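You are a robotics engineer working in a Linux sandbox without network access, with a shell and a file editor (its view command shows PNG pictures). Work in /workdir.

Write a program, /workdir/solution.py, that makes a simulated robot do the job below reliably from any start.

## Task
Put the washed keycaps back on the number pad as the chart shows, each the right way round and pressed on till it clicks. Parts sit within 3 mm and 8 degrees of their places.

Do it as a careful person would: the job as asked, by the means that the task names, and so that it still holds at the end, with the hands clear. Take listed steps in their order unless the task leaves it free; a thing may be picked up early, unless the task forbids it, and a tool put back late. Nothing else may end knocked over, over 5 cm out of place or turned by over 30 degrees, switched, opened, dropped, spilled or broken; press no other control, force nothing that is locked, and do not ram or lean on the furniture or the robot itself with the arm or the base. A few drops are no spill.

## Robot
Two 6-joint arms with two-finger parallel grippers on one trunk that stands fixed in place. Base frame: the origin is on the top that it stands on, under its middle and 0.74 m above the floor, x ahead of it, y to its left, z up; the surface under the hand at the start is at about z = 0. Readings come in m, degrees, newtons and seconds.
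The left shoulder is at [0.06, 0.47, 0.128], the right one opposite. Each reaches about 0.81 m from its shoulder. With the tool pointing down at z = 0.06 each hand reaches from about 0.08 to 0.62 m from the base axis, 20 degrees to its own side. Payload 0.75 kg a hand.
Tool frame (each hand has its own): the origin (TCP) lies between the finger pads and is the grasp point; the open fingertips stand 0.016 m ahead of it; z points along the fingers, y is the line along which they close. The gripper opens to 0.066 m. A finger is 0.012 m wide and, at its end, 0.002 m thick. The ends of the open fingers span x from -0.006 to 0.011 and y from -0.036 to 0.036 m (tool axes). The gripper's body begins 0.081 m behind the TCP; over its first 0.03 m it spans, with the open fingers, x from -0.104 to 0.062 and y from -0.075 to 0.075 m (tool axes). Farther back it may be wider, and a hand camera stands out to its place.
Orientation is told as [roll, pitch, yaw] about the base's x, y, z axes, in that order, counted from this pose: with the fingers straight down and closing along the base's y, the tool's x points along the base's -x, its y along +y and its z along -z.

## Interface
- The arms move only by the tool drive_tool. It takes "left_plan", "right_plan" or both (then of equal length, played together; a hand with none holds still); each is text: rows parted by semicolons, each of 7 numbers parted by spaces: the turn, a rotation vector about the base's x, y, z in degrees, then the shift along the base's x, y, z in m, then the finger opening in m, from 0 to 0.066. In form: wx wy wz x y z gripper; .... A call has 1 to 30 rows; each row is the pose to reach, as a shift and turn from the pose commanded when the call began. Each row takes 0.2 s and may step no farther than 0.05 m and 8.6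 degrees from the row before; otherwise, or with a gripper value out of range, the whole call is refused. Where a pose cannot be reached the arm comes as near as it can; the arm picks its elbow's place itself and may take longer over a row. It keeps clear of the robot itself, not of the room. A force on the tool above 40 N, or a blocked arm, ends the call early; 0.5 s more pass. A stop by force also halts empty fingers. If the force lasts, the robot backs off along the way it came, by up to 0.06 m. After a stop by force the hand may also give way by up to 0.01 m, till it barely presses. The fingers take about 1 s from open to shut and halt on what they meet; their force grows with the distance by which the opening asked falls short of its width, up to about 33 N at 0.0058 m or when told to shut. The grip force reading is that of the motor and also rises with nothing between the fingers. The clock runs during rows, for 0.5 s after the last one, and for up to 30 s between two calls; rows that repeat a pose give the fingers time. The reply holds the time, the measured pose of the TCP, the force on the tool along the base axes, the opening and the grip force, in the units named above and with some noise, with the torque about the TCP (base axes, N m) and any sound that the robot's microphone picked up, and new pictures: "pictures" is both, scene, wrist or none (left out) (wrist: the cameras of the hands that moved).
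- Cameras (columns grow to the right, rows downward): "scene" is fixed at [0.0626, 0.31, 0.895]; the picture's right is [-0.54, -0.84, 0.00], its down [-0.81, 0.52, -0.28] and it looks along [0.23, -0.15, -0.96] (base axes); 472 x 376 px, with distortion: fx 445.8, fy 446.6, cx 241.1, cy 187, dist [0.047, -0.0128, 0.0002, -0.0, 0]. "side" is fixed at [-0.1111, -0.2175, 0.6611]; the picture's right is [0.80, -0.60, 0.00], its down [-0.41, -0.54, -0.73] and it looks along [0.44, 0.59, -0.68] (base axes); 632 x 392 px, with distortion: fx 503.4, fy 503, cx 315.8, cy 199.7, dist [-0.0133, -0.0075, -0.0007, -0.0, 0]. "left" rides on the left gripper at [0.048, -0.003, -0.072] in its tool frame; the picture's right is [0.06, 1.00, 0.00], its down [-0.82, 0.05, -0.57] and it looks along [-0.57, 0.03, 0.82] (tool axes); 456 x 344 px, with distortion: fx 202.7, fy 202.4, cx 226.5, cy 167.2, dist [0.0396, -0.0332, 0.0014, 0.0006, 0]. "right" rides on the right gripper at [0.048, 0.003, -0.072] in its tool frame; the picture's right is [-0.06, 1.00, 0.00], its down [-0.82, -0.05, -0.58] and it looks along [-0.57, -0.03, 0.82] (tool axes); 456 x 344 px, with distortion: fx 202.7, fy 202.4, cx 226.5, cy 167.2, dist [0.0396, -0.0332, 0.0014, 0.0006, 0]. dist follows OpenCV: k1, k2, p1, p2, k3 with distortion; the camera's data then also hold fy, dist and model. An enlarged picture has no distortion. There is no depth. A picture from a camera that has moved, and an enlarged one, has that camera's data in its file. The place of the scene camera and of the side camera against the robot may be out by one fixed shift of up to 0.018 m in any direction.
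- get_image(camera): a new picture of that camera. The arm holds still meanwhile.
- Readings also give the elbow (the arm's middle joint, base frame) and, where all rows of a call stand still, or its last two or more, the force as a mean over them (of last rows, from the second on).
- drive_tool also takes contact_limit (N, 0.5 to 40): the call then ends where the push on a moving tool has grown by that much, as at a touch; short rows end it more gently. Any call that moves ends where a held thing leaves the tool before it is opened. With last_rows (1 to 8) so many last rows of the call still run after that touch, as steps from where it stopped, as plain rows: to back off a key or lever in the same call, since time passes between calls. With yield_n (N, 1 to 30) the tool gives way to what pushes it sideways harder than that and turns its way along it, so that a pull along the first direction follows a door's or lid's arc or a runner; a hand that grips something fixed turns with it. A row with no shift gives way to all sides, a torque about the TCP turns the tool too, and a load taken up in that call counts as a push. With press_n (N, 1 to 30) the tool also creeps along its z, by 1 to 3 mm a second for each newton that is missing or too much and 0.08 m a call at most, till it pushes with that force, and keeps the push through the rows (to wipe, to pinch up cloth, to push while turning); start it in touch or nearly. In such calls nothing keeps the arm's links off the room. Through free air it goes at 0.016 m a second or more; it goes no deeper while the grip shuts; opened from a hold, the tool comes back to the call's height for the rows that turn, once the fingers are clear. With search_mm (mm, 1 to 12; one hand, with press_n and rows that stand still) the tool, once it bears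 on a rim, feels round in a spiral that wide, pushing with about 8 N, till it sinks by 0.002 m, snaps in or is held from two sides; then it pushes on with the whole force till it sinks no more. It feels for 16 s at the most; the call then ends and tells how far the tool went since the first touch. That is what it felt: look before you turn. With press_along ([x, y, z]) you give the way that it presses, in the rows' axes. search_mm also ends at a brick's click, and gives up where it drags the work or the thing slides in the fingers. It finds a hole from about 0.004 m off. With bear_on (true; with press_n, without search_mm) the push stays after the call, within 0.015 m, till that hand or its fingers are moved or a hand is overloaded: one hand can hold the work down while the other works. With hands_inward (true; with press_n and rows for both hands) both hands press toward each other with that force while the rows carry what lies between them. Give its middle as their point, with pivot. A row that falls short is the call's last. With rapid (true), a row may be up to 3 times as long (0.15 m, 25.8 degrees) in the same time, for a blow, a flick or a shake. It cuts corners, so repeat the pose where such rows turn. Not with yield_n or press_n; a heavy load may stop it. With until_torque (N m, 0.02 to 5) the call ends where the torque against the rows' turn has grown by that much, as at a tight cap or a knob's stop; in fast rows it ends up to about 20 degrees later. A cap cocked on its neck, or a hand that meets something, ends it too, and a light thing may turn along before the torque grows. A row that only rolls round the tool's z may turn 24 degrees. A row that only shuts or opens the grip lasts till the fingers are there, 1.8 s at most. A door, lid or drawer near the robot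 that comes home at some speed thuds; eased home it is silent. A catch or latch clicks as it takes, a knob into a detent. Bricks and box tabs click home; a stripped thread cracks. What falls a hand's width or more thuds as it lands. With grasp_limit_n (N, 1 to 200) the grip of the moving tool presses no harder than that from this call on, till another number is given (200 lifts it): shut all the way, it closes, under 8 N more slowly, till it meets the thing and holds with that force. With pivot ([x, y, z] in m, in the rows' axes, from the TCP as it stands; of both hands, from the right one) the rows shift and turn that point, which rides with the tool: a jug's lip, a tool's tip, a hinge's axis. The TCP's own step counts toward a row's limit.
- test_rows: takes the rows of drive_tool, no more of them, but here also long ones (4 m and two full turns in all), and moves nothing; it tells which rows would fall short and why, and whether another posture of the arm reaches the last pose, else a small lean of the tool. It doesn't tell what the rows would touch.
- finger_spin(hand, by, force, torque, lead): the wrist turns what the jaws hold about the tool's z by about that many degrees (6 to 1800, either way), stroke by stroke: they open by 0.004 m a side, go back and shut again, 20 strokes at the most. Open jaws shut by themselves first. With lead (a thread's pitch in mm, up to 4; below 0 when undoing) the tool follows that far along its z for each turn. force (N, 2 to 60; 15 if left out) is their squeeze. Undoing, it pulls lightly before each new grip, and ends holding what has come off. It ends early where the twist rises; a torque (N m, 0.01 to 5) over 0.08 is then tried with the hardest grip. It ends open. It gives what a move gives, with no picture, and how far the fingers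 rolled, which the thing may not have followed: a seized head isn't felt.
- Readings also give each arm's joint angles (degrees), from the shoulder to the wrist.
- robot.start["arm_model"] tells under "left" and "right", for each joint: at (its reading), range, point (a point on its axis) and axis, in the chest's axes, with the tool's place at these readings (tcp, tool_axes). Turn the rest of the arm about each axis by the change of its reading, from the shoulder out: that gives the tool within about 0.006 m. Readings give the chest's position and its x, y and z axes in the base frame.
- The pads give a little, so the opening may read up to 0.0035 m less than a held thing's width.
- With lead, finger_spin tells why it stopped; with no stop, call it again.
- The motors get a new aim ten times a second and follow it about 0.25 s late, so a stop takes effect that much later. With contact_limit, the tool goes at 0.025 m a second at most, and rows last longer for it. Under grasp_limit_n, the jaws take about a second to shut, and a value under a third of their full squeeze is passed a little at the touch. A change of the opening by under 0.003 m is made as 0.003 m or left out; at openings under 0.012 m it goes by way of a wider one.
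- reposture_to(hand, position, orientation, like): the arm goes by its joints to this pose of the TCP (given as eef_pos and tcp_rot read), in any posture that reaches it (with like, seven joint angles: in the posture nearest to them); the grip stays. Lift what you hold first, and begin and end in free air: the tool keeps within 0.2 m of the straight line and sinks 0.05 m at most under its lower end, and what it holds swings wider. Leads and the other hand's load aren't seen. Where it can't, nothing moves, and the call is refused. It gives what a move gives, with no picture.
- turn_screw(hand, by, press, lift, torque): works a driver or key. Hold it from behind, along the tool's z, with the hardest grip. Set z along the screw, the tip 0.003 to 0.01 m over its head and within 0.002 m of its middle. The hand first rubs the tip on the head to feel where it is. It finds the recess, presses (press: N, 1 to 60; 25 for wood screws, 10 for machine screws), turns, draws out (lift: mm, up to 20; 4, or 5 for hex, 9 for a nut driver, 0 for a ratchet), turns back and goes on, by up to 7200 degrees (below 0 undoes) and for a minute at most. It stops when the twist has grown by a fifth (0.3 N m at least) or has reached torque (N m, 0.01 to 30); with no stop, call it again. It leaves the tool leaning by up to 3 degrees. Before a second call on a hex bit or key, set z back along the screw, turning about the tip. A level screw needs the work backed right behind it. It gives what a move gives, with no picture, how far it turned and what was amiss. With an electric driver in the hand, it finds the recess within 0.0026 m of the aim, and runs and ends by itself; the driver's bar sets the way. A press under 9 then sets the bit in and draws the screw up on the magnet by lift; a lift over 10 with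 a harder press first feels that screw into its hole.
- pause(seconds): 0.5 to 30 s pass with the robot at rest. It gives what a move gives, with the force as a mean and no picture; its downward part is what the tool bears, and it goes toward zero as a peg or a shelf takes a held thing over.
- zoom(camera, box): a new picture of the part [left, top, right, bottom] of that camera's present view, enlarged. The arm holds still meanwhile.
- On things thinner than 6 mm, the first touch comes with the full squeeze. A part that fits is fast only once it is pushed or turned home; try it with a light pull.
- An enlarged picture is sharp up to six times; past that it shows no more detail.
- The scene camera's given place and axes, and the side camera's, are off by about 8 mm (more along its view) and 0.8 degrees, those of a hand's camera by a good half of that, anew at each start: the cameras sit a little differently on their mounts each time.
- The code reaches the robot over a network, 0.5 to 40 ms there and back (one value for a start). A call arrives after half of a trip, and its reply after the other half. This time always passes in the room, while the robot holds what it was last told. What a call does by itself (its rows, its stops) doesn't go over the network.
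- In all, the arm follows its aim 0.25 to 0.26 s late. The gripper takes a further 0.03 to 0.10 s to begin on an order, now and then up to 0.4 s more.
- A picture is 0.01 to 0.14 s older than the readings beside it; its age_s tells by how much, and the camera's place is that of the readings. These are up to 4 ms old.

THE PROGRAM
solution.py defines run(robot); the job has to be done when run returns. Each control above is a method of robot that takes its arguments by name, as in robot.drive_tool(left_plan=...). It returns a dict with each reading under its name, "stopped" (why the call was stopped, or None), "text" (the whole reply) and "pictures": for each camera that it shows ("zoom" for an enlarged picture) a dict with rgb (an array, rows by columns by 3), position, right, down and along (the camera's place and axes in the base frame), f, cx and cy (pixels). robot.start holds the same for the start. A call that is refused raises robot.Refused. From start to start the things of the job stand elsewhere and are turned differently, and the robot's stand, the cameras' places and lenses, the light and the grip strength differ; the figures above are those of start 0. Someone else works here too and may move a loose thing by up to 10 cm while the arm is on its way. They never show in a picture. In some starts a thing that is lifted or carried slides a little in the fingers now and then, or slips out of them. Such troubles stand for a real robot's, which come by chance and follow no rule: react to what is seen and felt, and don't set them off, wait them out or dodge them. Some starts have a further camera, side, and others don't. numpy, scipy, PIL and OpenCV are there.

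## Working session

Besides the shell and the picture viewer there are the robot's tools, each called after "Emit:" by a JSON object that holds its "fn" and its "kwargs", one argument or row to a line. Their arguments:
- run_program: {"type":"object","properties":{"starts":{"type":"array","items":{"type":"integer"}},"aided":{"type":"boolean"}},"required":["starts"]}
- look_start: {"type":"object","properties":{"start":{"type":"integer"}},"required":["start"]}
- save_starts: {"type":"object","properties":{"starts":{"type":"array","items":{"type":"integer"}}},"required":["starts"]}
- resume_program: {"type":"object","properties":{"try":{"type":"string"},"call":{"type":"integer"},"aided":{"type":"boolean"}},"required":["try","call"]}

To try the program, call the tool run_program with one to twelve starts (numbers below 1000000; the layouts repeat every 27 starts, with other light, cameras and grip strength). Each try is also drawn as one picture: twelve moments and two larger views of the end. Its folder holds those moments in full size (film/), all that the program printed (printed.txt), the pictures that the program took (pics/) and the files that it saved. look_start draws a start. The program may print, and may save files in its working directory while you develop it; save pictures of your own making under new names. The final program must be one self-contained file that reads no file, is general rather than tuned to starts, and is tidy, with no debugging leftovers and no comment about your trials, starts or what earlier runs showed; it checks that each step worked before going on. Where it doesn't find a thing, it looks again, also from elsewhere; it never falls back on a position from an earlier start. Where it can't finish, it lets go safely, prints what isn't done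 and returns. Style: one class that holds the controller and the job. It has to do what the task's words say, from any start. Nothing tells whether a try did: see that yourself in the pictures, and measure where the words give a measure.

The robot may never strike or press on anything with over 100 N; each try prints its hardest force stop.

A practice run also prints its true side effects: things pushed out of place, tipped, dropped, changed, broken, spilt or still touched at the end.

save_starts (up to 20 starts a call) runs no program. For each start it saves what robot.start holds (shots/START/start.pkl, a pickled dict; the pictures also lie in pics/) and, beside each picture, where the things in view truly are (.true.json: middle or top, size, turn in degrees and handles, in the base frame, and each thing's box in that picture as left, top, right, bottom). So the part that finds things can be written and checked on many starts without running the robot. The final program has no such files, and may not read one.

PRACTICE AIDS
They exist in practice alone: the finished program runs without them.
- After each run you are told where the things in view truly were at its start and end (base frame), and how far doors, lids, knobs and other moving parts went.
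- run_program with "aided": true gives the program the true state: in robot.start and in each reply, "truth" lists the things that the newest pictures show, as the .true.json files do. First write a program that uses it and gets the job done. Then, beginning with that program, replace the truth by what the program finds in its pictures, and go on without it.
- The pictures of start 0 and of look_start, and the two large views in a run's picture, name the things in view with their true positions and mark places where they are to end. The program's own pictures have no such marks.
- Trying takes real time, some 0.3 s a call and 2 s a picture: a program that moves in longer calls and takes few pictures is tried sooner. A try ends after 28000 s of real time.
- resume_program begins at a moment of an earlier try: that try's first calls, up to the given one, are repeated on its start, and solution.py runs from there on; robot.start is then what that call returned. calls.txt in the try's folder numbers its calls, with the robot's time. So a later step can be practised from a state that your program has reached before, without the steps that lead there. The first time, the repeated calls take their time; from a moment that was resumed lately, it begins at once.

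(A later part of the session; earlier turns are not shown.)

```bash
cd /workdir && ls && cat build.sh && wc -l src/*.py && cat src/00_head.py src/01_const.py && cut -c1-200 src/02_legends.py | head -30
```

```text
__pycache__
a1.py
a10.py
a11.py
a12.py
a2.py
a3.py
a4.py
a5.py
a6.py
a7.py
a8.py
a9.py
at1.pkl
at1.py
at2.py
at3.py
at4.py
at5.py
atlas.npy
build.sh
cal1.pkl
core.py
dev.py
ev1.py
exp.py
lag.pkl
lag.py
layouts.pkl
mm.py
mont.py
off.py
pics
recal.py
runs
shots
solution.py
src
start0
stiff.py
tracer.py
vv.py
wrap.py
cd /workdir; cat src/*.py > core.py; python3 -c "import core"
   50 src/00_head.py
   13 src/01_const.py
   39 src/02_legends.py
  110 src/10_geom.py
  210 src/20_arm.py
  193 src/30_look.py
  130 src/40_caps.py
  186 src/50_job.py
    4 src/99_tail.py
  935 total
"""Puts the keycaps back on the number pad, with the left arm and its hand camera.

The arm first calibrates itself on the pad's switches. Each cap is then found by its blue bar, read by its legend,
picked up, measured in the fingers, set on its stem, pressed home and checked. Lengths are in m, angles in rad, and a
pose is a 4 x 4 matrix in the base frame. A cap's frame lies in the middle of its top face and the pad's on the table
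under the middle of its keys, both with x to the right and y to the back. The hand's frame has the tool's axes and
lies between the very ends of the fingers.
"""
import base64
import itertools
import zlib
from types import SimpleNamespace

import cv2
import numpy as np
from numpy.linalg import inv, norm
from scipy.optimize import least_squares
from scipy.spatial.transform import Rotation

MM = 0.001
DEG = np.pi / 180

# The chart: column and row of each key's middle, and its width and depth, all in key pitches.
CHART = {
    'num': (0, 0, 1, 1), 'slash': (1, 0, 1, 1), 'star': (2, 0, 1, 1), 'minus': (3, 0, 1, 1),
    'seven': (0, 1, 1, 1), 'eight': (1, 1, 1, 1), 'nine': (2, 1, 1, 1), 'plus': (3, 1.5, 1, 2),
    'four': (0, 2, 1, 1), 'five': (1, 2, 1, 1), 'six': (2, 2, 1, 1),
    'one': (0, 3, 1, 1), 'two': (1, 3, 1, 1), 'three': (2, 3, 1, 1), 'enter': (3, 3.5, 1, 2),
    'zero': (0.5, 4, 2, 1), 'dot': (2, 4, 1, 1),
}
PITCH = 19.05 * MM
CAP_WIDTH = 18 * MM
CAP_HEIGHT = 11.8 * MM
SLIDER_WIDTH = 7.4 * MM     # the red square under a switch's stem
SLIDER_Z = 21.7 * MM
STEM_Z = 25.3 * MM
RIM_Z = 38.3 * MM           # top of a cap that stands on its stem beside the socket
SEAT_Z = 34.4 * MM          # top of a cap that is home
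SITES = {name: np.array([(col - 1.5) * PITCH, (2 - row) * PITCH, 0]) for name, (col, row, _, _) in CHART.items()}
EXTRA = {name: (np.array(key[2:]) - 1) * PITCH for name, key in CHART.items()}    # size beyond that of a small cap
RED_OUTLINE = np.array(
    [[a * SLIDER_WIDTH / 2, b * SLIDER_WIDTH / 2, SLIDER_Z] for a in (-1, 1) for b in (-1, 1)]
    + [[a * u * MM, b * v * MM, STEM_Z] for a in (-1, 1) for b in (-1, 1) for u, v in ((2, 0.6), (0.6, 2))])
LEVEL, ANY_WAY = (0, 1, 5), range(6)      # the axes along and about which a cap is free
PLANAR = np.array([1, 1j, 0])

JOINTS = [0, 1, 3, 4, 5, 6]     # of the seven readings, those that are real joints
HOME = np.array([0, -4, 99, 0, 85, 0]) * DEG
DOWN = np.diag([-1.0, 1, -1, 1])
FINGER_END = 10 * MM            # width of the edge in which a finger ends
TRAVEL_Z = 0.06                 # fingertips this high carry a cap over everything on the mat
GRIP_DEPTH = 4.2 * MM           # of the fingertips under a cap's top: shallow enough to fit between its neighbours
STIFFNESS = np.array([400, 400, 400, 100, 100, 100])    # of the joints, roughly (N m / rad)
CHART_LEAN = 27 * DEG
# Edges of the gripper in the tool frame: x, half width in y, z (mm).
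GRIPPER_OUTLINE = [(11, 20, 10), (-6, 20, 10), (22, 32, -30), (-22, 32, -30), (28, 45, -65), (-30, 45, -65),
                   (62, 18, -58), (62, 18, -90), (25, 75, -81), (-25, 75, -81), (25, 75, -115), (-25, 75, -115),
                   (-104, 32, -85), (-125, 32, -125), (40, 40, -150), (-60, 40, -150), (40, 45, -220), (-40, 45, -220)]
# Views of the pad: the hand's swing, tilt and roll (degrees), the pad's bearing in the picture, and its distance.
CALIBRATION_VIEWS = [(0, -15, 0, 0, 0.2), (-50, 18, 10, 0.3, 0.17), (-100, -12, -14, 0, 0.25), (-150, 15, 0, -0.35, 0.18),
                     (-140, -15, 12, 0.2, 0.19), (-80, 0, 18, 0, 0.17), (-20, 22, -12, -0.4, 0.28), (20, 0, 0, 0, 0.16),
                     (60, -15, 15, 0.4, 0.24), (110, 20, -10, 0, 0.17), (155, -10, 0, 0.35, 0.2), (140, 15, 15, 0, 0.27),
                     (80, 0, -20, -0.2, 0.18), (10, 22, 8, 0, 0.18)]

BAR_LENGTH = 8.52 * MM
BAR_WIDTH = 0.72 * MM
BAR_AHEAD = 5.19 * MM           # from the middle of a small cap to that of its blue bar
LEGEND_STEP = 0.25 * MM
# The legends in the chart's order: 42 rows by 48 columns each, six shades of ink, zipped.
LEGENDS = """
eNrtXYmWo7gORZL5/19+aPFGIFxlKj39puzTXZVQNyBv2uVs22r/9UYs7L+ZtuM19TdHM8hxlRuey17YfhfaZC+GF3/j76jsu3T8fryjM353/O53OuP1Add4
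sTczvhR9wBW+6DUqChjxB5Tv8PaHCX/g9M9XeJEidPyX+f50jIBc4vXJxz+xEel4fYhc4fXm9vwTXikKktlH3PEx2i94G2N7zvEBOu6qBCuebDbl1N9NH2Cf
O5A6HHa/iqcZL/YspZRsNR14e7nZwuo/2oKbf5O2+S/jq9W+sOOpbf2230V8+uwHz3hfk8cUH3xAdCr91bFwSP+LzNPFjo/rfCy4eKV4eoE3fOH6scLt0fwC
r/j4tR20lLamdO1tGbyI8IbRQ8pL+Jb+rfaX/JUCb8bnGD3WTXw8u46nv7InnT9g06RzQmyf2/orn8o2of/ZFdtYBAaXi1XwpvEkUJ5bFVwJfEngqYQg/RJ+
lrdYd+X3dPfLq8HI5+92N4X/cnf/ttWwf3nxl1R3jZMvbWe11eAdLK8q4cOOT+3IDN7MZGNAkA6mRhIbQ2RIQ1Fevrf/hOFrA/Ck5pqDBeRC5Hh0BpT97wmJ
p+QIwx8IYcoFpOiw4pWbk8AE+bwuHr3aaqutttpqf7glvT/qv88ofKY0JUy87oVbbbXVVlsNZJxyaoSYmrBF+3V8o5/ViE/5HdXtmHCbGmm4l8Ot7CQ1kqMm
cXvJdZY/6SwnO0upzu7J22cHJzv2fxc52YW809fIT+OTS9mUPf5hNth+NlWyJtpwPHDULz28zMUDxsY1qcQ1iWDyJZ6GMLStIEsQKdfhdNEMF6esMFkGh/68
xCsRRfHU8JoMoOyx0jPh9YLMeA3rKxuNu13SP9Kjb4T4nv5TfzXH5QC/xY/jqT5Edvx5PC/nyx2+xJY+dZFD8IuFvA0H6k2WKoMLwqEp5982SbF7AhMiAzhg
5B985Lqdd2JscZCLENvN4gexDongLltAtugw3f2gUBoCEph/XlJ4v33M7zM9Tj4f88sFnl+GNaZRTUJUplF2IWL+Bf8wwVl6/J7D+nlaEFIjRxFF4sz2TWxg
fEFolmbseZQDucClbzh0OBLIyAXNI0XSJJkJoccI4YDnbbsQdT+HF90zCXoK0l+e6QG2O/e0Oki5LV2+gzPW5PtqtwoxLN6H/Zhl/5CSLjl2EuKCQXYVQpdQ
M2PgyYTI35EnZ+XLR3iE/xeG+X/IC2ovIXmxS4hfdED3UtAZ7upGyawI7TVoF1p++8HZKBk0QD0uVQ5h+puZYbiHpnlCCLP6Y1Zd3UNGZ9yPCMsd9juY7xH8
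pMAGF/18uKYLcwrTj5y7MYdJyfMoqgEsVqIypM1b8rkbxzJ1nkzOslnVXkYx4c1Ylys8j2nzb/Ga9yNuj1twbaKHiE/0hBQ1/PFBs98bvrz2V2igIuz9eM+v
80xVr+gFA55Abxb566pr+EibN1eFuSTkWqfps6/GaSt4+B2p81OBDWiSl5JIsLM9/Lfhy1+Ap2jOmqO9Zebeqo39ECF5iV48cNGv4yv5Rr/7CN9GeJLjs9bb
d/bvykBfbbXf1RhyR53tZhRPZU/hZU/hm82WSliH8VItTgzvueowjzZqGOfpIYxQfC3+AvFOzQbjm2gU2Lqu9ewAnmQKdzziOwhKCaBBsaqGLSELZ2icxEsO
/74LERrW5p4XXG4ndYjP8Py9+/+wER/x6aqyhn/eqtsvtW6pXpYo065BazWGy0XwV6YK8skqlatun/GE4p0OM7FDeZayPeHJU2RdSQTpGe4P4J/7axXwHuY4
Xjzhw8tA7s/X+erHW8iNG41O50z8gkap9Lp8PC6Lb+HZaKB/klBjMJnGlk3CS+PdaYt7HN0LW4VRzr2K8E/Zcx+o6RI1KeMxPu5chDbCNMRhVrN5W5/lnSXm
Domnx+kn6P35k/iLr38ucH6I7S/MhT7vX0BeT/E4ZDCbfx72QMRuWQ6I1VbDVOGM8U7NWk4H4CUbgH9mEJE/BqfPN7MCy/kegrKM5CB+It8zVkt4ttEJi/h7
QflthGdhBt09Ianwu0a7ZUfzDWLZ4PkDPPQdyU/A89nGIPpX8EPhApYg0hJKCJLvVYH+LAC/QwH4Yflg/i75twPwLUF+SsmuWdrVSUKDlsp+ZAjb/7CM2K1f
UaWuTLzCguUeqyaPZVMNfve/jWPe8DIYsh5cv8Q3ekr8XZXiyKq/xEeaR9yfLOQdWfU39LCfoFnpqcH+e/pjSFoK/bv+OkO2/vYU+jqe8bfZFh8t8jAB2tVt
nfZ43mEZ5zxJ+Z7zfEjPh53bCbz5h0UyeEuewelpvBbDJ3Kprs082DT9RXhe/b13KHDVhQWQkpwJL3yCLzn8EJB4qVr7GVcmhzChKrrvHhFlWxzHHavIMmfx
3UkQTVD7QVyGl21IXrvHcyTweVIdXz+Am6tdoiAt8HSHb3K0Jsw94Cs9Uml6oGfAk581/b6/1TXvyYU+nnw7nt01z/6UqtHcLgm6cg/+BvP9o/o4rJ4lWy8j
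e8pe4PAkoPZIl+xc4Hz4RP68Rd+oP+o5FFCXGH1Soo4HOCmZMCF75vbVLs/Qjqe0fQQvSTinaIcHkkuq1p9y8C03TS381QNySXGN1A9+Ef8i3n+myJmnU8xr
tVWcsxhnz4/MTiLI3WxNUwm8Fqx47vxocZpNffDNoRxcr9Ts8PhKiBNer4TkDKtZxM9xN5t8EsI+je0UebLytYMCYf/NNd99vH/H+81NLbCadbYXF/RQo8dE
```

```bash
cd /workdir && cat src/10_geom.py src/20_arm.py
```

```text
def shift(x=0.0, y=0.0, z=0.0):
    pose = np.eye(4)
    pose[:3, 3] = x, y, z
    return pose


def turn(x=0.0, y=0.0, z=0.0):
    pose = np.eye(4)
    pose[:3, :3] = cv2.Rodrigues(np.array([x, y, z], float))[0]
    return pose


def motion(six):
    """A pose from a shift and a rotation vector."""
    return shift(*six[:3]) @ turn(*six[3:])


def flat(x, y, yaw, z=0.0):
    return shift(x, y, z) @ turn(z=yaw)


def yaw_of(pose):
    return np.arctan2(pose[1, 0], pose[0, 0])


def difference(goal, pose):
    """Shift and rotation vector, in base axes, that take a pose to the goal."""
    return np.r_[goal[:3, 3] - pose[:3, 3], Rotation.from_matrix(goal[:3, :3] @ pose[:3, :3].T).as_rotvec()]


def carry(pose, points):
    return np.asarray(points, float) @ pose[:3, :3].T + pose[:3, 3]


def box_distance(points, top, half):
    """Least distance of points from a block, given by its top face's pose and half sizes."""
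    beyond = carry(inv(top), points)
    beyond[:, :2] = np.abs(beyond[:, :2]) - half
    return np.min(norm(np.maximum(beyond, 0), axis=1) + np.minimum(beyond.max(1), 0))


def project(view, points, camera=None):
    """Pixels at which a view shows points; camera stands in for the view's own pose."""
    seen = carry(inv(view.camera if camera is None else camera), points)
    return seen[..., :2] / np.maximum(seen[..., 2:], 1e-3) * view.f + view.centre


def on_level(view, pixels, z):
    """Points at height z that a view shows at these pixels."""
    pixels = np.atleast_2d(pixels)
    rays = np.c_[(pixels - view.centre) / view.f, np.ones(len(pixels))] @ view.camera[:3, :3].T
    return view.camera[:3, 3] + rays * (z - view.camera[2, 3]) / np.minimum(rays[:, 2:], -1e-3)


def relative(view, frame):
    """The view with its camera's pose told in another frame."""
    return SimpleNamespace(**{**vars(view), 'camera': inv(frame) @ view.camera})


def rectify(view, image, plane, size, step, fill=0):
    """The image as seen square on to a plane: size (columns, rows) samples round its origin, y upward."""
    grid = np.array([[step, 0, -step * (size[0] - 1) / 2], [0, -step, step * (size[1] - 1) / 2], [0, 0, 0], [0, 0, 1]])
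    lens = np.array([[view.f, 0, view.centre[0], 0], [0, view.f, view.centre[1], 0], [0, 0, 1, 0]])
    return cv2.warpPerspective(image, lens @ inv(view.camera) @ plane @ grid, tuple(size),
                               flags=cv2.INTER_LINEAR | cv2.WARP_INVERSE_MAP, borderValue=fill)


def blur(image, sigma):
    return cv2.GaussianBlur(image, (0, 0), sigma, borderType=cv2.BORDER_REFLECT)


def unit(image):
    """The pixels as a vector, such that the product of two is their correlation."""
    values = image.ravel() - image.mean()
    return values / (norm(values) + 1e-9)


TIPS = shift(3.5 * MM, 0, 15.6 * MM)       # the hand's frame in the tool's
PAD_TOP, PAD_HALF = shift(y=6 * MM, z=16 * MM), np.array([47, 62]) * MM


class KeycapFitter:
    """The controller and the job. A step that cannot be done raises RuntimeError."""

    def __init__(self, robot):
        self.robot = robot
        self.reply = robot.start
        self.arms = {side: self.read_arm_model(side) for side in ('left', 'right')}
        self.arm = self.arms['left']
        self.lens = robot.start['pictures']['left']
        axes = np.column_stack([self.lens[key] for key in ('right', 'down', 'along')])
        camera = motion(np.r_[self.lens['position'], Rotation.from_matrix(axes).as_rotvec()])
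        self.mount = inv(self.read_tool('left')) @ camera
        self.errors = np.zeros(21)          # joint zeros, base pose, bias of the read orientation, camera pose
        self.q = self.read_joints()         # where the joints are
        self.aim = self.q.copy()            # where they were last told to be
        self.sag = np.zeros(6)              # aim - q in the middle of each joint's friction band
        self.band = np.full(6, 0.5 * DEG)   # half the width of that band
        self.opening = 0.066
        self.chart_x = 0.41                 # the bench counts as free up to these bounds, which yield to what is found
        self.wall_y = 0.555
        self.neighbour_y = 0.03
        self.faces = self.draw_faces()
        self.pad = np.eye(4)
        self.loose = {}                     # pose of each cap that lies on the table
        self.seated = set()
        self.held = None                    # pose, in the hand, of the cap that it holds
        self.clicked = False

    # ------------------------------------------------------------------ arm model

    def read_arm_model(self, side):
        model = self.robot.start['arm_model'][side]
        chest = np.array(self.robot.start['chest position'])
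        axes = np.array(model['axis'])[JOINTS]
        rotation = Rotation.from_matrix(np.transpose(model['tool_axes'])).as_rotvec()
        return SimpleNamespace(zero=np.array(model['at'])[JOINTS] * DEG, limits=np.array(model['range'])[JOINTS] * DEG,
                               points=np.array(model['point'])[JOINTS] + chest, axes=axes / norm(axes, axis=1)[:, None],
                               tool=motion(np.r_[model['tcp'] + chest, rotation]))

    def read_tool(self, side):
        rotation = Rotation.from_euler('xyz', self.reply[side + '_tcp_rot'], degrees=True).as_rotvec()
        return motion(np.r_[self.reply[side + '_eef_pos'], rotation]) @ DOWN

    def read_joints(self):
        """The joints, worked out from the tool's reading, which is finer than their own."""
        coarse = np.array(self.reply['left_joint angles'])[JOINTS] * DEG
        fine = self.solve(self.tool, self.read_tool('left'), coarse)
        return coarse if fine is None else fine

    def links(self, q, side='left'):
        """How far each link has moved from its place in the arm model."""
        arm, moved = self.arms[side], [np.eye(4)]
        for point, axis, angle in zip(arm.points, arm.axes, q - arm.zero):
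            swing = turn(*axis * angle)
            swing[:3, 3] = point - swing[:3, :3] @ point
            moved.append(moved[-1] @ swing)
        return np.array(moved[1:])

    def tool(self, q, side='left'):
        """The tool's pose as the robot reads it."""
        return self.links(q, side)[-1] @ self.arms[side].tool

    def true_tool(self, q, errors):
        pose = motion(errors[6:12]) @ self.tool(q + errors[:6])
        pose[:3, :3] = turn(*errors[12:15])[:3, :3] @ pose[:3, :3]
        return pose

    def hand(self, q=None):
        return self.true_tool(self.q if q is None else q, self.errors) @ TIPS

    def camera(self, q, errors=None):
        errors = self.errors if errors is None else errors
        return self.true_tool(q, errors) @ self.mount @ motion(errors[15:])

    def jacobian(self, q, point):
        links = self.links(q)
        axes = np.einsum('nij,nj->ni', links[:, :3, :3], self.arm.axes)
        points = np.einsum('nij,nj->ni', links[:, :3, :3], self.arm.points) + links[:, :3, 3]
        return np.vstack([np.cross(axes, point - points).T, axes.T])

    def solve(self, model, goal, q):
        """Joints near q at which model(joints) is the goal, or None."""
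        for _ in range(25):
            pose = model(q)
            miss = difference(goal, pose)
            if np.abs(miss).max() < 1e-5:
                return q
            jacobian = self.jacobian(q, pose[:3, 3])
            step = np.linalg.solve(jacobian.T @ jacobian + 1e-6 * np.eye(6), jacobian.T @ miss)
            q = q + step * min(1, 0.5 / np.abs(step).max())
        return None

    def joints_for(self, hand):
        """Joints for a pose of the hand, or None. The elbow stays bent, as the readings hold only then."""
        reach = hand[:3, 3] - 0.2 * hand[:3, 2] - self.arm.points[1]
        if norm(reach) > 0.6:
            return None
        q = np.array([np.arctan2(reach[1], reach[0]) * self.arm.axes[0, 2], 0, 1.7, 0, 1.44, 0])
        guess = self.hand(q)
        left = inv(guess) @ hand
        roll_sign = np.sign(self.jacobian(q, guess[:3, 3])[3:, 5] @ guess[:3, 2])
        q[5] = roll_sign * np.arctan2(left[1, 0] - left[0, 1], left[0, 0] + left[1, 1])
        q = self.solve(self.hand, hand, q)
        if q is None:
            return None
        q[5] = (q[5] + np.pi) % (2 * np.pi) - np.pi
        inside = np.all(q > self.arm.limits[:, 0] + 5 * DEG) and np.all(q < self.arm.limits[:, 1] - 5 * DEG)
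        return q if inside and q[2] > 30 * DEG and q[4] > 15 * DEG else None

    def clearance(self, q):
        """Least distance of the gripper and the elbow from the chart, the wall, the post and the arm's own base."""
        outline = np.array([[x, y, z] for x, half, z in GRIPPER_OUTLINE for y in (-half, 0, half)]) * MM
        x, y, z = carry(self.true_tool(q, self.errors), outline).T
        shoulder = self.arm.points[1] + self.errors[6:9]
        elbow_y = shoulder[1] + (0.3 * np.sin(q[1]) - 0.025) * np.sin(q[0] * self.arm.axes[0, 2])
        return min(np.min((self.chart_x - x) * np.cos(CHART_LEAN) + z * np.sin(CHART_LEAN)),
                   self.wall_y - max(y.max(), elbow_y + 0.045 * abs(np.cos(q[0]))),
                   np.min(np.hypot(np.maximum(x, 0), y) - np.where(z < 0.08, 0.048, 0.036)),
                   np.min(np.maximum(y - self.neighbour_y, z - 0.07)),
                   np.min(np.hypot(x - shoulder[0], y - shoulder[1]) - np.where(z < 0.02, 0.105, 0.07)))

    # ------------------------------------------------------------------ motion

    def plan_text(self, start, poses, opening):
        rows = [difference(pose, start) for pose in poses]
        return '; '.join(' '.join(f'{v:.5f}' for v in (*row[3:] / DEG, *row[:3], opening)) for row in rows)

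    def send(self, aims):
        """Plays joint aims, one a row."""
        for first in range(0, len(aims), 30):
            rows = aims[first:first + 30]
            plan = self.plan_text(self.tool(self.aim), map(self.tool, rows), self.opening)
            self.reply = self.robot.drive_tool(left_plan=plan)
            self.q, self.aim = self.read_joints(), rows[-1]
            self.clicked |= any(sound in self.reply.get('heard', '') for sound in ('snap', 'click'))
            if self.reply['stopped'] or 'out of reach' in self.reply['text']:
                self.aim = self.q.copy()
                raise RuntimeError(self.reply['stopped'] or 'a pose was out of reach')

    def rows_through(self, corners, stride, side='left'):
        """Joint aims along straight lines between the corners, which start and end gently."""
        rows = []
        for a, b in zip(corners, corners[1:]):
            poses = [self.tool(a + (b - a) * s, side) for s in np.linspace(0, 1, 9)]
            steps = np.array([difference(*pair) for pair in zip(poses[1:], poses)])
            length = 8 * max(norm(steps[:, :3], axis=1).max() / stride, norm(steps[:, 3:], axis=1).max() / (8 * DEG))
            speeds = np.r_[0.5, np.ones(int(length)), 0.5, 0.15]
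            rows += [a + (b - a) * s for s in np.cumsum(speeds) / speeds.sum()]
        return rows

    def glide(self, path, stride=0.03):
        """Moves the joints through a path, each aimed as far beyond its goal as its friction holds it back."""
        corners, before, lead = [], self.q, self.aim - self.q - self.sag
        for goal in path:
            moving = np.abs(goal - before) > 0.3 * DEG
            lead = np.where(moving, np.sign(goal - before) * self.band, np.clip(lead, -self.band, self.band))
            corners = (corners or [before + self.sag + lead]) + [goal + self.sag + lead]
            before = goal
        rows = self.rows_through(corners, stride)
        self.send(rows + rows[-1:])
        self.sag = np.clip(self.sag + goal - self.q, -3 * DEG, 3 * DEG)

    def move_to(self, hand, stride=0.015):
        """Takes the hand straight to a pose nearby."""
        q = self.solve(self.hand, hand, self.q)
        if q is None:
            raise RuntimeError('a pose is out of reach')
        self.glide([q], stride)

    def nudge(self, change, rows=2):
        """Shifts the joints' aims a little and lets the arm come to rest."""
        self.send([self.aim + change * share for share in np.r_[np.arange(1, rows + 1) / rows, 1]])

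    def lower(self, goal, gap, gain=0.6):
        """One step of a descent, to a gap above the goal. The joints stick and jump, so only part of a miss is made up."""
        hand = self.hand()
        miss = difference(shift(z=gap) @ goal, hand) * [gain, gain, 1, gain, gain, gain]
        self.nudge(np.linalg.solve(self.jacobian(self.q + self.errors[:6], hand[:3, 3] - self.errors[6:9]), miss),
                   2 + int(norm(miss[:3]) / (5 * MM)))
        return self.hand()[:3, 3] - goal[:3, 3]

    def reachable(self, path):
        """Whether the robot itself lets the arm go through a path."""
        corners = [self.aim] + [q + self.sag for q in path]
        rows = [a + (b - a) * s for a, b in zip(corners, corners[1:]) for s in np.linspace(0, 1, 30 // len(path) + 1)[1:]]
        plan = self.plan_text(self.tool(self.aim), map(self.tool, rows), self.opening)
        return 'fall short' not in self.robot.test_rows(left_plan=plan)['text']

    def route(self, goal, onward):
        """A free path to the joints: straight, or by way of the open middle of the bench. None if there is none."""
        def over_bench(q, azimuth=None):
            return np.array([np.clip(q[0], 25 * DEG, 65 * DEG) if azimuth is None else azimuth,
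                             -2 * DEG, 113 * DEG, 0, 69 * DEG, q[5]])

        low = min(self.hand()[2, 3], self.hand(goal)[2, 3], TRAVEL_Z) - 4 * MM
        tight = min(self.clearance(self.q), self.clearance(goal), 15 * MM) - 3 * MM
        here, there = over_bench(self.q), over_bench(goal)
        for path in ([goal], [(here + there) / 2, goal], [here, there, goal],
                     [over_bench(self.q, 45 * DEG), over_bench(goal, 45 * DEG), goal]):
            samples = [a + (b - a) * s for a, b in zip([self.q] + path, path) for s in np.linspace(0, 1, 16)]
            room = min(self.clearance(q) for q in samples)
            if room >= tight and min(self.hand(q)[2, 3] for q in samples) >= low and self.reachable(path + onward):
                return path
        return None

    def travel(self, goal, onward=()):
        path = self.route(goal, list(onward))
        if path is not None:
            self.glide(path)
        return path is not None

    def set_opening(self, opening, rows=2):
        self.opening = opening
        self.send([self.aim] * rows)

    def park_right_arm(self):
        """Swings the right arm over to its own side if it stands over the mat."""
        here = self.arms['right'].zero
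        if self.reply['right_eef_pos'][1] < -0.35:
            return
        raised = np.array([here[0], 0, 85 * DEG, 0, 95 * DEG, here[5]])
        rows = self.rows_through([here, raised, raised * [0, 1, 1, 1, 1, 0]], 0.04, 'right')
        for first in range(0, len(rows), 30):
            poses = [self.tool(q, 'right') for q in [here] + rows[first:first + 30]]
            self.reply = self.robot.drive_tool(right_plan=self.plan_text(poses[0], poses[1:], 0.066))
            here = rows[first:first + 30][-1]
        if self.reply['right_eef_pos'][1] > -0.3:
            raise RuntimeError('the right arm did not get out of the way')

    def measure_friction(self):
        """Rocks all joints to and fro to find the band within which each stays where it is."""
        middle, lags = self.aim, []
        for sign in (1, -1):
            rows = self.rows_through([self.aim, middle + sign * 4 * DEG * np.array([1, 1, -1, 1, 1, 1])], 0.01)
            self.send(rows + rows[-1:])
            lags.append(self.aim - self.q)
        self.sag, self.band = (lags[0] + lags[1]) / 2, np.abs(lags[0] - lags[1]) / 2
```

```bash
cd /workdir && cat src/30_look.py src/40_caps.py
```

```text
    # ------------------------------------------------------------------ pictures

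    def full_view(self, q):
        """What the hand camera would take in at these joints, without the picture."""
        return SimpleNamespace(camera=self.camera(q), f=self.lens['f'], centre=np.array([self.lens['cx'], self.lens['cy']]))

    def snap(self, point=None, span=0.0):
        """An enlarged picture that spans so many metres round a point, or the whole view."""
        size = np.array(self.lens['rgb'].shape[1::-1])
        view = self.full_view(self.q)
        corner, box, depth = np.zeros(2), size, view.camera[2, 3]
        if point is not None:
            depth = carry(inv(view.camera), point)[2]
            box = size * np.clip(view.f * span / depth / size[1], 1 / 6, 1)
            corner = np.clip(project(view, point) - box / 2, 0, size - box)
        reply = self.robot.zoom(camera='left', box=[int(round(v)) for v in (*corner, *corner + box)])
        picture = reply['pictures']['zoom']
        return self.develop(SimpleNamespace(
            rgb=picture['rgb'].astype(np.float32), f=picture['f'], centre=np.array([picture['cx'], picture['cy']]),
            camera=view.camera, q=self.q.copy(), pixel=depth / picture['f']))

    def viewpoint(self, point, distance, yaw, tilt=10 * DEG, roll=0.0, aside=0.0):
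        """Joints at which the camera sees a point from that distance, clear of the fingers; or None."""
        hand = turn(z=yaw) @ turn(y=tilt) @ turn(x=roll) @ DOWN
        camera = hand @ inv(self.hand()) @ self.camera(self.q)
        ray = np.array([aside, -0.46, 1])
        hand[:3, 3] = point - carry(camera, ray / norm(ray) * distance)
        q = self.joints_for(hand) if hand[2, 3] > TRAVEL_Z else None
        return q if q is not None and self.clearance(q) > 15 * MM else None

    def look_at(self, point, distance, span, attempt=0):
        """Brings the camera over a point and takes a picture. Later attempts look from other sides."""
        yaw = yaw_of(self.hand() @ DOWN) + attempt * 100 * DEG
        choices = itertools.product((0, 30, -30, 60, -60, 90, -90, 120, -120, 150, -150, 180), (10, -5, 25, -20, 40))
        for swing, tilt in sorted(choices, key=lambda c: abs(c[0]) + 5 * abs(c[1] - 10)):
            q = self.viewpoint(point, distance, yaw + swing * DEG, tilt * DEG)
            if q is not None and self.travel(q):
                return self.snap(point, span)
        return None

    # ------------------------------------------------------------------ the pad

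    @staticmethod
    def red_spots(view):
        """Middles, in pixels, of the red patches that have the size of a switch's slider."""
        red, green, blue = cv2.split(blur(view.rgb, 0.7))
        excess = red - green - np.abs(green - blue)
        reach = int(view.f * 0.01 / view.camera[2, 3]) * 2 + 1
        peak = cv2.dilate(excess, np.ones((reach, reach), np.uint8))
        mask = (excess > 0.4 * peak) & (excess > 12) & (excess > 0.17 * red)
        spots = []
        for contour in cv2.findContours(mask.astype(np.uint8), cv2.RETR_EXTERNAL, cv2.CHAIN_APPROX_SIMPLE)[0]:
            pixels = contour[:, 0]
            if np.any(pixels.min(0) == 0) or np.any(pixels.max(0) + 1 == mask.shape[::-1]):
                continue
            rim = pixels[:, None] + np.array([[0.4, 0], [-0.4, 0], [0, 0.4], [0, -0.4]])
            hull = cv2.convexHull(rim.reshape(-1, 2).astype(np.float32))[:, 0]
            area = cv2.contourArea((on_level(view, hull, SLIDER_Z)[:, :2] / SLIDER_WIDTH).astype(np.float32))
            moments = cv2.moments(hull)
            if 0.5 < area < 1.8:
                spots.append([moments['m10'] / moments['m00'], moments['m01'] / moments['m00'], area])
        spots = np.reshape(spots, (-1, 3))
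        return spots[spots[:, 2] > 0.8 * np.median(spots[:, 2]), :2] if len(spots) else spots[:, :2]

    @staticmethod
    def stem_bias(view, pad, name):
        """How far the stem, seen aslant, draws a red patch's middle off that of the slider (pixels)."""
        outline = project(view, carry(pad, SITES[name] + RED_OUTLINE))
        moments = cv2.moments(cv2.convexHull(outline.astype(np.float32)))
        middle = project(view, carry(pad, SITES[name] + [0, 0, SLIDER_Z]))
        return np.array([moments['m10'], moments['m01']]) / moments['m00'] - middle

    def match_keys(self, view):
        """Lays the pattern of the keys over the bare switches and the seated caps in a view.

        Returns the pad's rough pose and, for each key that is made out, where it is seen. Complex numbers stand for
        places on the table here.
        """
        pixels = self.red_spots(view)
        spots = on_level(view, pixels, SLIDER_Z) @ PLANAR
        caps = self.read_caps(view, shift(z=SEAT_Z)) if self.seated else {}
        caps = {name: pose for name, pose in caps.items() if name in self.seated}
        sites = {name: site @ PLANAR for name, site in SITES.items()}
        bare = [name for name in CHART if name not in self.seated]
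        pads = [self.pad] + [pose @ shift(*-SITES[name]) for name, pose in caps.items()]
        trials = [(np.exp(1j * yaw_of(pad)), pad[:3, 3] @ PLANAR) for pad in pads]
        trials += [((b - a) / (t - s), a - s * (b - a) / (t - s))
                   for a, b in itertools.combinations(spots, 2) if abs(abs(b - a) / PITCH - 1) < 0.2
                   for s, t in itertools.permutations(map(sites.get, bare), 2) if abs(t - s) < 1.01 * PITCH]
        spins, origins = np.array(trials).T[..., None]
        marks = {name: pose[None, :3, 3] @ PLANAR for name, pose in caps.items()}
        marks.update({name: spots for name in bare if len(spots)})
        gaps = {name: np.abs(sites[name] * spins + origins - marks[name]) for name in marks}
        best = np.argmax(sum(gap.min(1) < 4 * MM for gap in gaps.values()))
        pad = flat(origins[best, 0].real, origins[best, 0].imag, np.angle(spins[best, 0]))
        return pad, {name: caps[name][:3, 3] if name in caps else
                     on_level(view, pixels[gap[best].argmin()] - self.stem_bias(view, pad, name), SLIDER_Z)[0]
                     for name, gap in gaps.items() if gap[best].min() < 4 * MM}

    def track_pad(self, view):
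        """Updates the pad's pose from a view and returns the keys made out; none if the view leaves it in doubt."""
        pad, found = self.match_keys(view)
        stayed = norm(difference(pad, self.pad) * [1, 1, 1, 0.05, 0.05, 0.05]) < 5 * MM
        if len(found) + 2 * len(self.seated & set(found)) < (3 if stayed else 14):
            return {}
        sites, seen = np.array([SITES[name] for name in found]), np.array(list(found.values()))

        def misses(values):
            return np.r_[(carry(pad @ flat(*values), sites) - seen)[:, :2].ravel(), 0.01 * values[2]] / MM

        self.pad = pad @ flat(*least_squares(misses, np.zeros(3), loss='soft_l1', f_scale=0.15, x_scale=[MM, MM, DEG]).x)
        return found

    def look_at_pad(self):
        """Has a look at the whole pad, and looks round for it if it has been moved. Returns the view."""
        middle = carry(self.pad, [0, 0, STEM_Z])
        ring = [middle + 0.085 * np.array([np.cos(angle), np.sin(angle), 0]) for angle in np.arange(0, 360, 45) * DEG]
        for attempt, place in enumerate([middle, middle] + ring):
            view = self.look_at(place, 0.24, 0.15 if attempt else 0.125, attempt == 1)
            pad, found = self.match_keys(view) if view else (None, {})
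            if 3 <= len(found) < len(CHART) - 4:
                view = self.look_at(carry(pad, [0, 0, STEM_Z]), 0.24, 0.15)
            if view and len(self.track_pad(view)) >= len(CHART) - 4:
                return view
        raise RuntimeError('the number pad is lost from sight')

    # ------------------------------------------------------------------ calibration

    def adjust(self, sightings):
        """Fits the arm's errors and the pad's pose to all views of the switches."""
        spread = np.r_[1 * DEG, 1 * DEG, 1 * DEG, [4 * DEG] * 3, [15 * MM] * 3, [0.3 * DEG] * 3,
                       [0.2 * DEG] * 3, [4 * MM] * 3, [0.5 * DEG] * 3]

        def misses(values):
            errors, pad = values[:-3], flat(*values[-3:])
            parts = [0.3 * errors / spread, 100 * difference(self.true_tool(HOME, errors), self.tool(HOME))[:2]]
            for view, found in sightings:
                points = carry(pad, [SITES[name] + [0, 0, SLIDER_Z] for name in found])
                pixels = project(view, points, self.camera(view.q, errors))
                parts.append((pixels - project(view, list(found.values()))).ravel() * 200 / view.f)
            return np.concatenate(parts)

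        fit = least_squares(misses, np.r_[self.errors, self.pad[:2, 3], yaw_of(self.pad)], loss='soft_l1', f_scale=0.5,
                            x_scale=np.r_[spread, 0.01, 0.01, 0.05], max_nfev=20)
        self.errors, self.pad = fit.x[:-3], flat(*fit.x[-3:])
        return np.median(np.abs(fit.fun[len(spread) + 2:])) * MM

    def overview(self):
        """Wide pictures of the bench from high up, taken one by one as they are asked for."""
        for azimuth, roll in ((45, 45), (45, 135), (25, -45), (65, 0), (45, -120)):
            if self.travel(np.array([azimuth, -5, 98, 0, 92, roll]) * DEG):
                yield self.snap()

    def find_bare_pad(self, wide_views):
        """Goes to where the wide pictures show the most red specks, until all switches are made out there."""
        places = []
        for view in wide_views:
            spots = on_level(view, self.red_spots(view), SLIDER_Z)
            for spot in spots:
                near = spots[norm(spots - spot, axis=1) < 0.06]
                places.append((len(near), near.mean(0)))
        places.sort(key=lambda place: -place[0])
        for attempt, (_, place) in enumerate(places[:40:5]):
            view = self.look_at(place, 0.26, 0.17, attempt)
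            pad, found = self.match_keys(view) if view else (None, {})
            if len(found) >= len(CHART) - 1:
                self.pad, self.chart_x = pad, max(self.chart_x, pad[0, 3] + 0.09)
                return view, found
        raise RuntimeError('the number pad is nowhere to be seen')

    def calibrate(self):
        """Finds the pad, and from many views of it how far the arm and its camera are from their readings."""
        wide_views = list(itertools.islice(self.overview(), 4))
        self.measure_friction()
        sightings = [self.find_bare_pad(wide_views)]
        self.adjust(sightings)
        toward = self.pad[:2, 3] - self.arm.points[1, :2]
        for swing, tilt, roll, aside, distance in CALIBRATION_VIEWS:
            middle = carry(self.pad, [0, 0, SLIDER_Z])
            yaw = np.arctan2(toward[1], toward[0]) + swing * DEG
            for share in (1, 0.5, 0):
                q = self.viewpoint(middle, distance, yaw, (10 + share * tilt) * DEG, share * roll * DEG, share * aside)
                if q is not None and self.travel(q):
                    view = self.snap(middle, 0.115)
                    pad, found = self.match_keys(view)
                    if len(found) >= 13 and norm(difference(pad, self.pad)[3:]) < 15 * DEG:
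                        sightings.append((view, found))
                        residue = self.adjust(sightings)
                    break
        if len(sightings) < 6 or residue > 0.6 * MM:
            raise RuntimeError('the arm could not be calibrated on the pad')
        self.residue = residue, len(sightings)

    # ------------------------------------------------------------------ reading caps

    @staticmethod
    def draw_faces():
        """The ink on the top face of each cap."""
        legends = np.frombuffer(zlib.decompress(base64.b64decode(LEGENDS)), np.uint8).reshape(-1, 42, 48)
        faces = {}
        for name, legend in zip(CHART, legends):
            wider, deeper = EXTRA[name]
            columns, rows = 48 + round(wider / LEGEND_STEP), 50 + round(deeper / LEGEND_STEP)
            aside, ahead = np.meshgrid(np.arange(columns) - (columns - 1) / 2, np.arange(rows) - (rows - 1) / 2)
            along = (BAR_LENGTH + wider) / 2 / LEGEND_STEP - np.abs(aside)
            across = BAR_WIDTH / 2 / LEGEND_STEP - np.abs(ahead - (BAR_AHEAD + deeper / 2) / LEGEND_STEP)
            face = np.clip(along + 0.5, 0, 1) * np.clip(across + 0.5, 0, 1)
            face[:42, columns // 2 - 24:columns // 2 + 24] = legend / 5
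            faces[name] = face.astype(np.float32)
        return faces

    @staticmethod
    def develop(view):
        """Adds to a view its ink: the share of the red light that thin dark strokes swallow."""
        light = blur(((view.rgb[..., 0] + 2) / 255) ** 2.2, max(0.1 * MM / view.pixel, 0.5))
        reach = int(3 * MM / view.pixel) | 1
        view.ink = 1 - light / cv2.morphologyEx(light, cv2.MORPH_CLOSE, np.ones((reach, reach), np.uint8))
        return view

    @staticmethod
    def bars(view, plane):
        """Pose and length of what may be a cap's bar in a plane: a straight stroke with a blank strip in front."""
        scale = view.pixel / (0.2 * MM)
        shades = cv2.resize(view.ink, None, fx=scale, fy=scale, interpolation=cv2.INTER_CUBIC)
        edges = cv2.createLineSegmentDetector().detect(np.clip(shades * 200, 0, 255).astype(np.uint8))[0]
        if edges is None:
            return
        ends = on_level(relative(view, plane), (edges.reshape(-1, 2) + 0.5) / scale - 0.5, 0) @ [1, 1j, 0]
        for left, right in ends.reshape(-1, 2):
            middle, length = (left + right) / 2, abs(right - left)
            if 6 * MM < length < 12 * MM or 21 * MM < length < 35 * MM:
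                bar = plane @ flat(middle.real, middle.imag, np.angle(right - left)) @ shift(y=BAR_WIDTH * 0.7)
                profile = rectify(view, view.ink, bar, (24, 9), LEGEND_STEP).mean(1)
                if profile[4] - profile[-1] > 0.15 and profile[3:6].max() > profile[:2].min() + 0.03:
                    yield bar, length

    def faces_compared(self, view, name, pose, sigma):
        """A cap's face as seen at a pose and as it should look, equally blurred."""
        face = self.faces[name]
        return (blur(rectify(view, view.ink, pose, face.shape[::-1], LEGEND_STEP), sigma),
                blur(face, np.hypot(sigma, view.pixel / LEGEND_STEP)))

    def likeness(self, view, name, pose, sigma=1.2):
        """Correlation of the face seen with the cap's own: the worst of the whole, the legend and the bar."""
        seen, drawn = self.faces_compared(view, name, pose, sigma)
        return min(unit(seen[part, 1:-1]) @ unit(drawn[part, 1:-1]) for part in (np.s_[1:], np.s_[2:-10], np.s_[-12:]))

    def plain_face(self, view, name, pose):
        """Whether a face lies wholly in the picture and has one colour wherever the cap has no print."""
        face = self.faces[name]
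        colours = rectify(view, view.rgb, pose, face.shape[::-1], LEGEND_STEP)[blur(face, 2) < 0.03]
        dark, middle, light = np.percentile(colours, [3, 50, 97], axis=0)
        orange = middle[0] > 2 * middle[2]
        return dark[0] > 0.6 * light[0] and orange == (name == 'enter')

    def fit_legend(self, view, name, pose, free):
        """Moves a cap's pose along its free axes till its legend covers the one seen."""
        steps = np.diag([0.08 * MM] * 3 + [0.8 * DEG] * 3)[list(free)]

        def seen(at, sigma):
            return unit(blur(rectify(view, view.ink, at, self.faces[name].shape[::-1], LEGEND_STEP), sigma))

        for sigma in np.repeat([4, 2, 1], len(free) // 2 + 1):
            here, drawn = map(unit, self.faces_compared(view, name, pose, sigma))
            slopes = np.array([seen(pose @ motion(step), sigma) - seen(pose @ motion(-step), sigma) for step in steps]) / 2
            damping = (3e-5 if sigma > 1 else 1e-6) * np.eye(len(steps))
            move = np.linalg.solve(slopes @ slopes.T + damping, slopes @ (drawn - here))
            pose = pose @ motion(move @ steps / max(1, np.abs(move).max() / 15))
        return pose

    def read_caps(self, view, plane, names=CHART, free=LEVEL):
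        """The poses of those of the named caps whose tops a view shows in or near a plane."""
        readings, caps = [], {}
        for bar, length in self.bars(view, plane):
            guesses = {name: bar @ shift(y=BAR_AHEAD + EXTRA[name][1] / 2)
                       for name in names if (length > 17 * MM) == (EXTRA[name][0] > 0)}
            scores = {name: self.likeness(view, name, guess, 3) for name, guess in guesses.items()}
            for name in sorted(scores, key=scores.get)[-4:]:
                if scores[name] > (0.5 if free is LEVEL else 0.2):
                    pose = self.fit_legend(view, name, guesses[name], free)
                    readings.append((self.likeness(view, name, pose), name, pose))
        view.readings = []
        for score, name, pose in sorted(readings, key=lambda reading: -reading[0]):
            alone = all(norm(pose[:3, 3] - other[:3, 3]) > 12 * MM for other in caps.values())
            if score > 0.78 and alone and name not in caps and self.plain_face(view, name, pose):
                caps[name] = pose
                view.readings.append((score, name, pose))
        return caps

    # ------------------------------------------------------------------ finding things

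    def note_caps(self, view):
        """Records the caps that a view shows upright on the table."""
        caps = {name: pose for name, pose in self.read_caps(view, shift(z=CAP_HEIGHT)).items()
                if name not in self.seated and box_distance(pose[None, :3, 3], self.pad @ PAD_TOP, PAD_HALF) > 0}
        self.loose.update(caps)
        for pose in caps.values():
            self.chart_x = max(self.chart_x, pose[0, 3] + 0.018)
            self.wall_y = max(self.wall_y, pose[1, 3] + 0.05)
            self.neighbour_y = min(self.neighbour_y, pose[1, 3] - 0.03)
        return caps

    def in_sight(self, point):
        """Whether the camera has a good view of a point from where it is."""
        view = self.full_view(self.q)
        ray = point - view.camera[:3, 3]
        column, row = (project(view, point) - view.centre) / view.f
        margin = 0.06 / norm(ray)
        return (abs(column) < 1.1 - margin and -0.8 + margin < row < -0.2 - margin
                and norm(ray) < 0.45 and ray[2] < -0.75 * norm(ray))

    def survey(self, names, near, attempt=0):
        """Looks over the bench tile by tile, outward from a place, till the named caps are found."""
        tiles = [np.array([x, y, CAP_HEIGHT]) for x in np.arange(0.05, 0.56, 0.1) for y in np.arange(-0.13, 0.58, 0.1)]
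        tiles = [tile for tile in tiles if norm(tile[:2] - self.arm.points[1, :2]) > 0.05]
        tiles.sort(key=lambda tile: norm(tile[:2] - near[:2]))
        while tiles and not set(names) <= set(self.loose):
            index = next((i for i, tile in enumerate(tiles[:12 * len(names)]) if self.in_sight(tile)), None)
            tile = tiles.pop(index or 0)
            view = self.look_at(tile, 0.34, 0.15, attempt) if index is None else self.snap(tile, 0.15)
            if view:
                self.note_caps(view)
```

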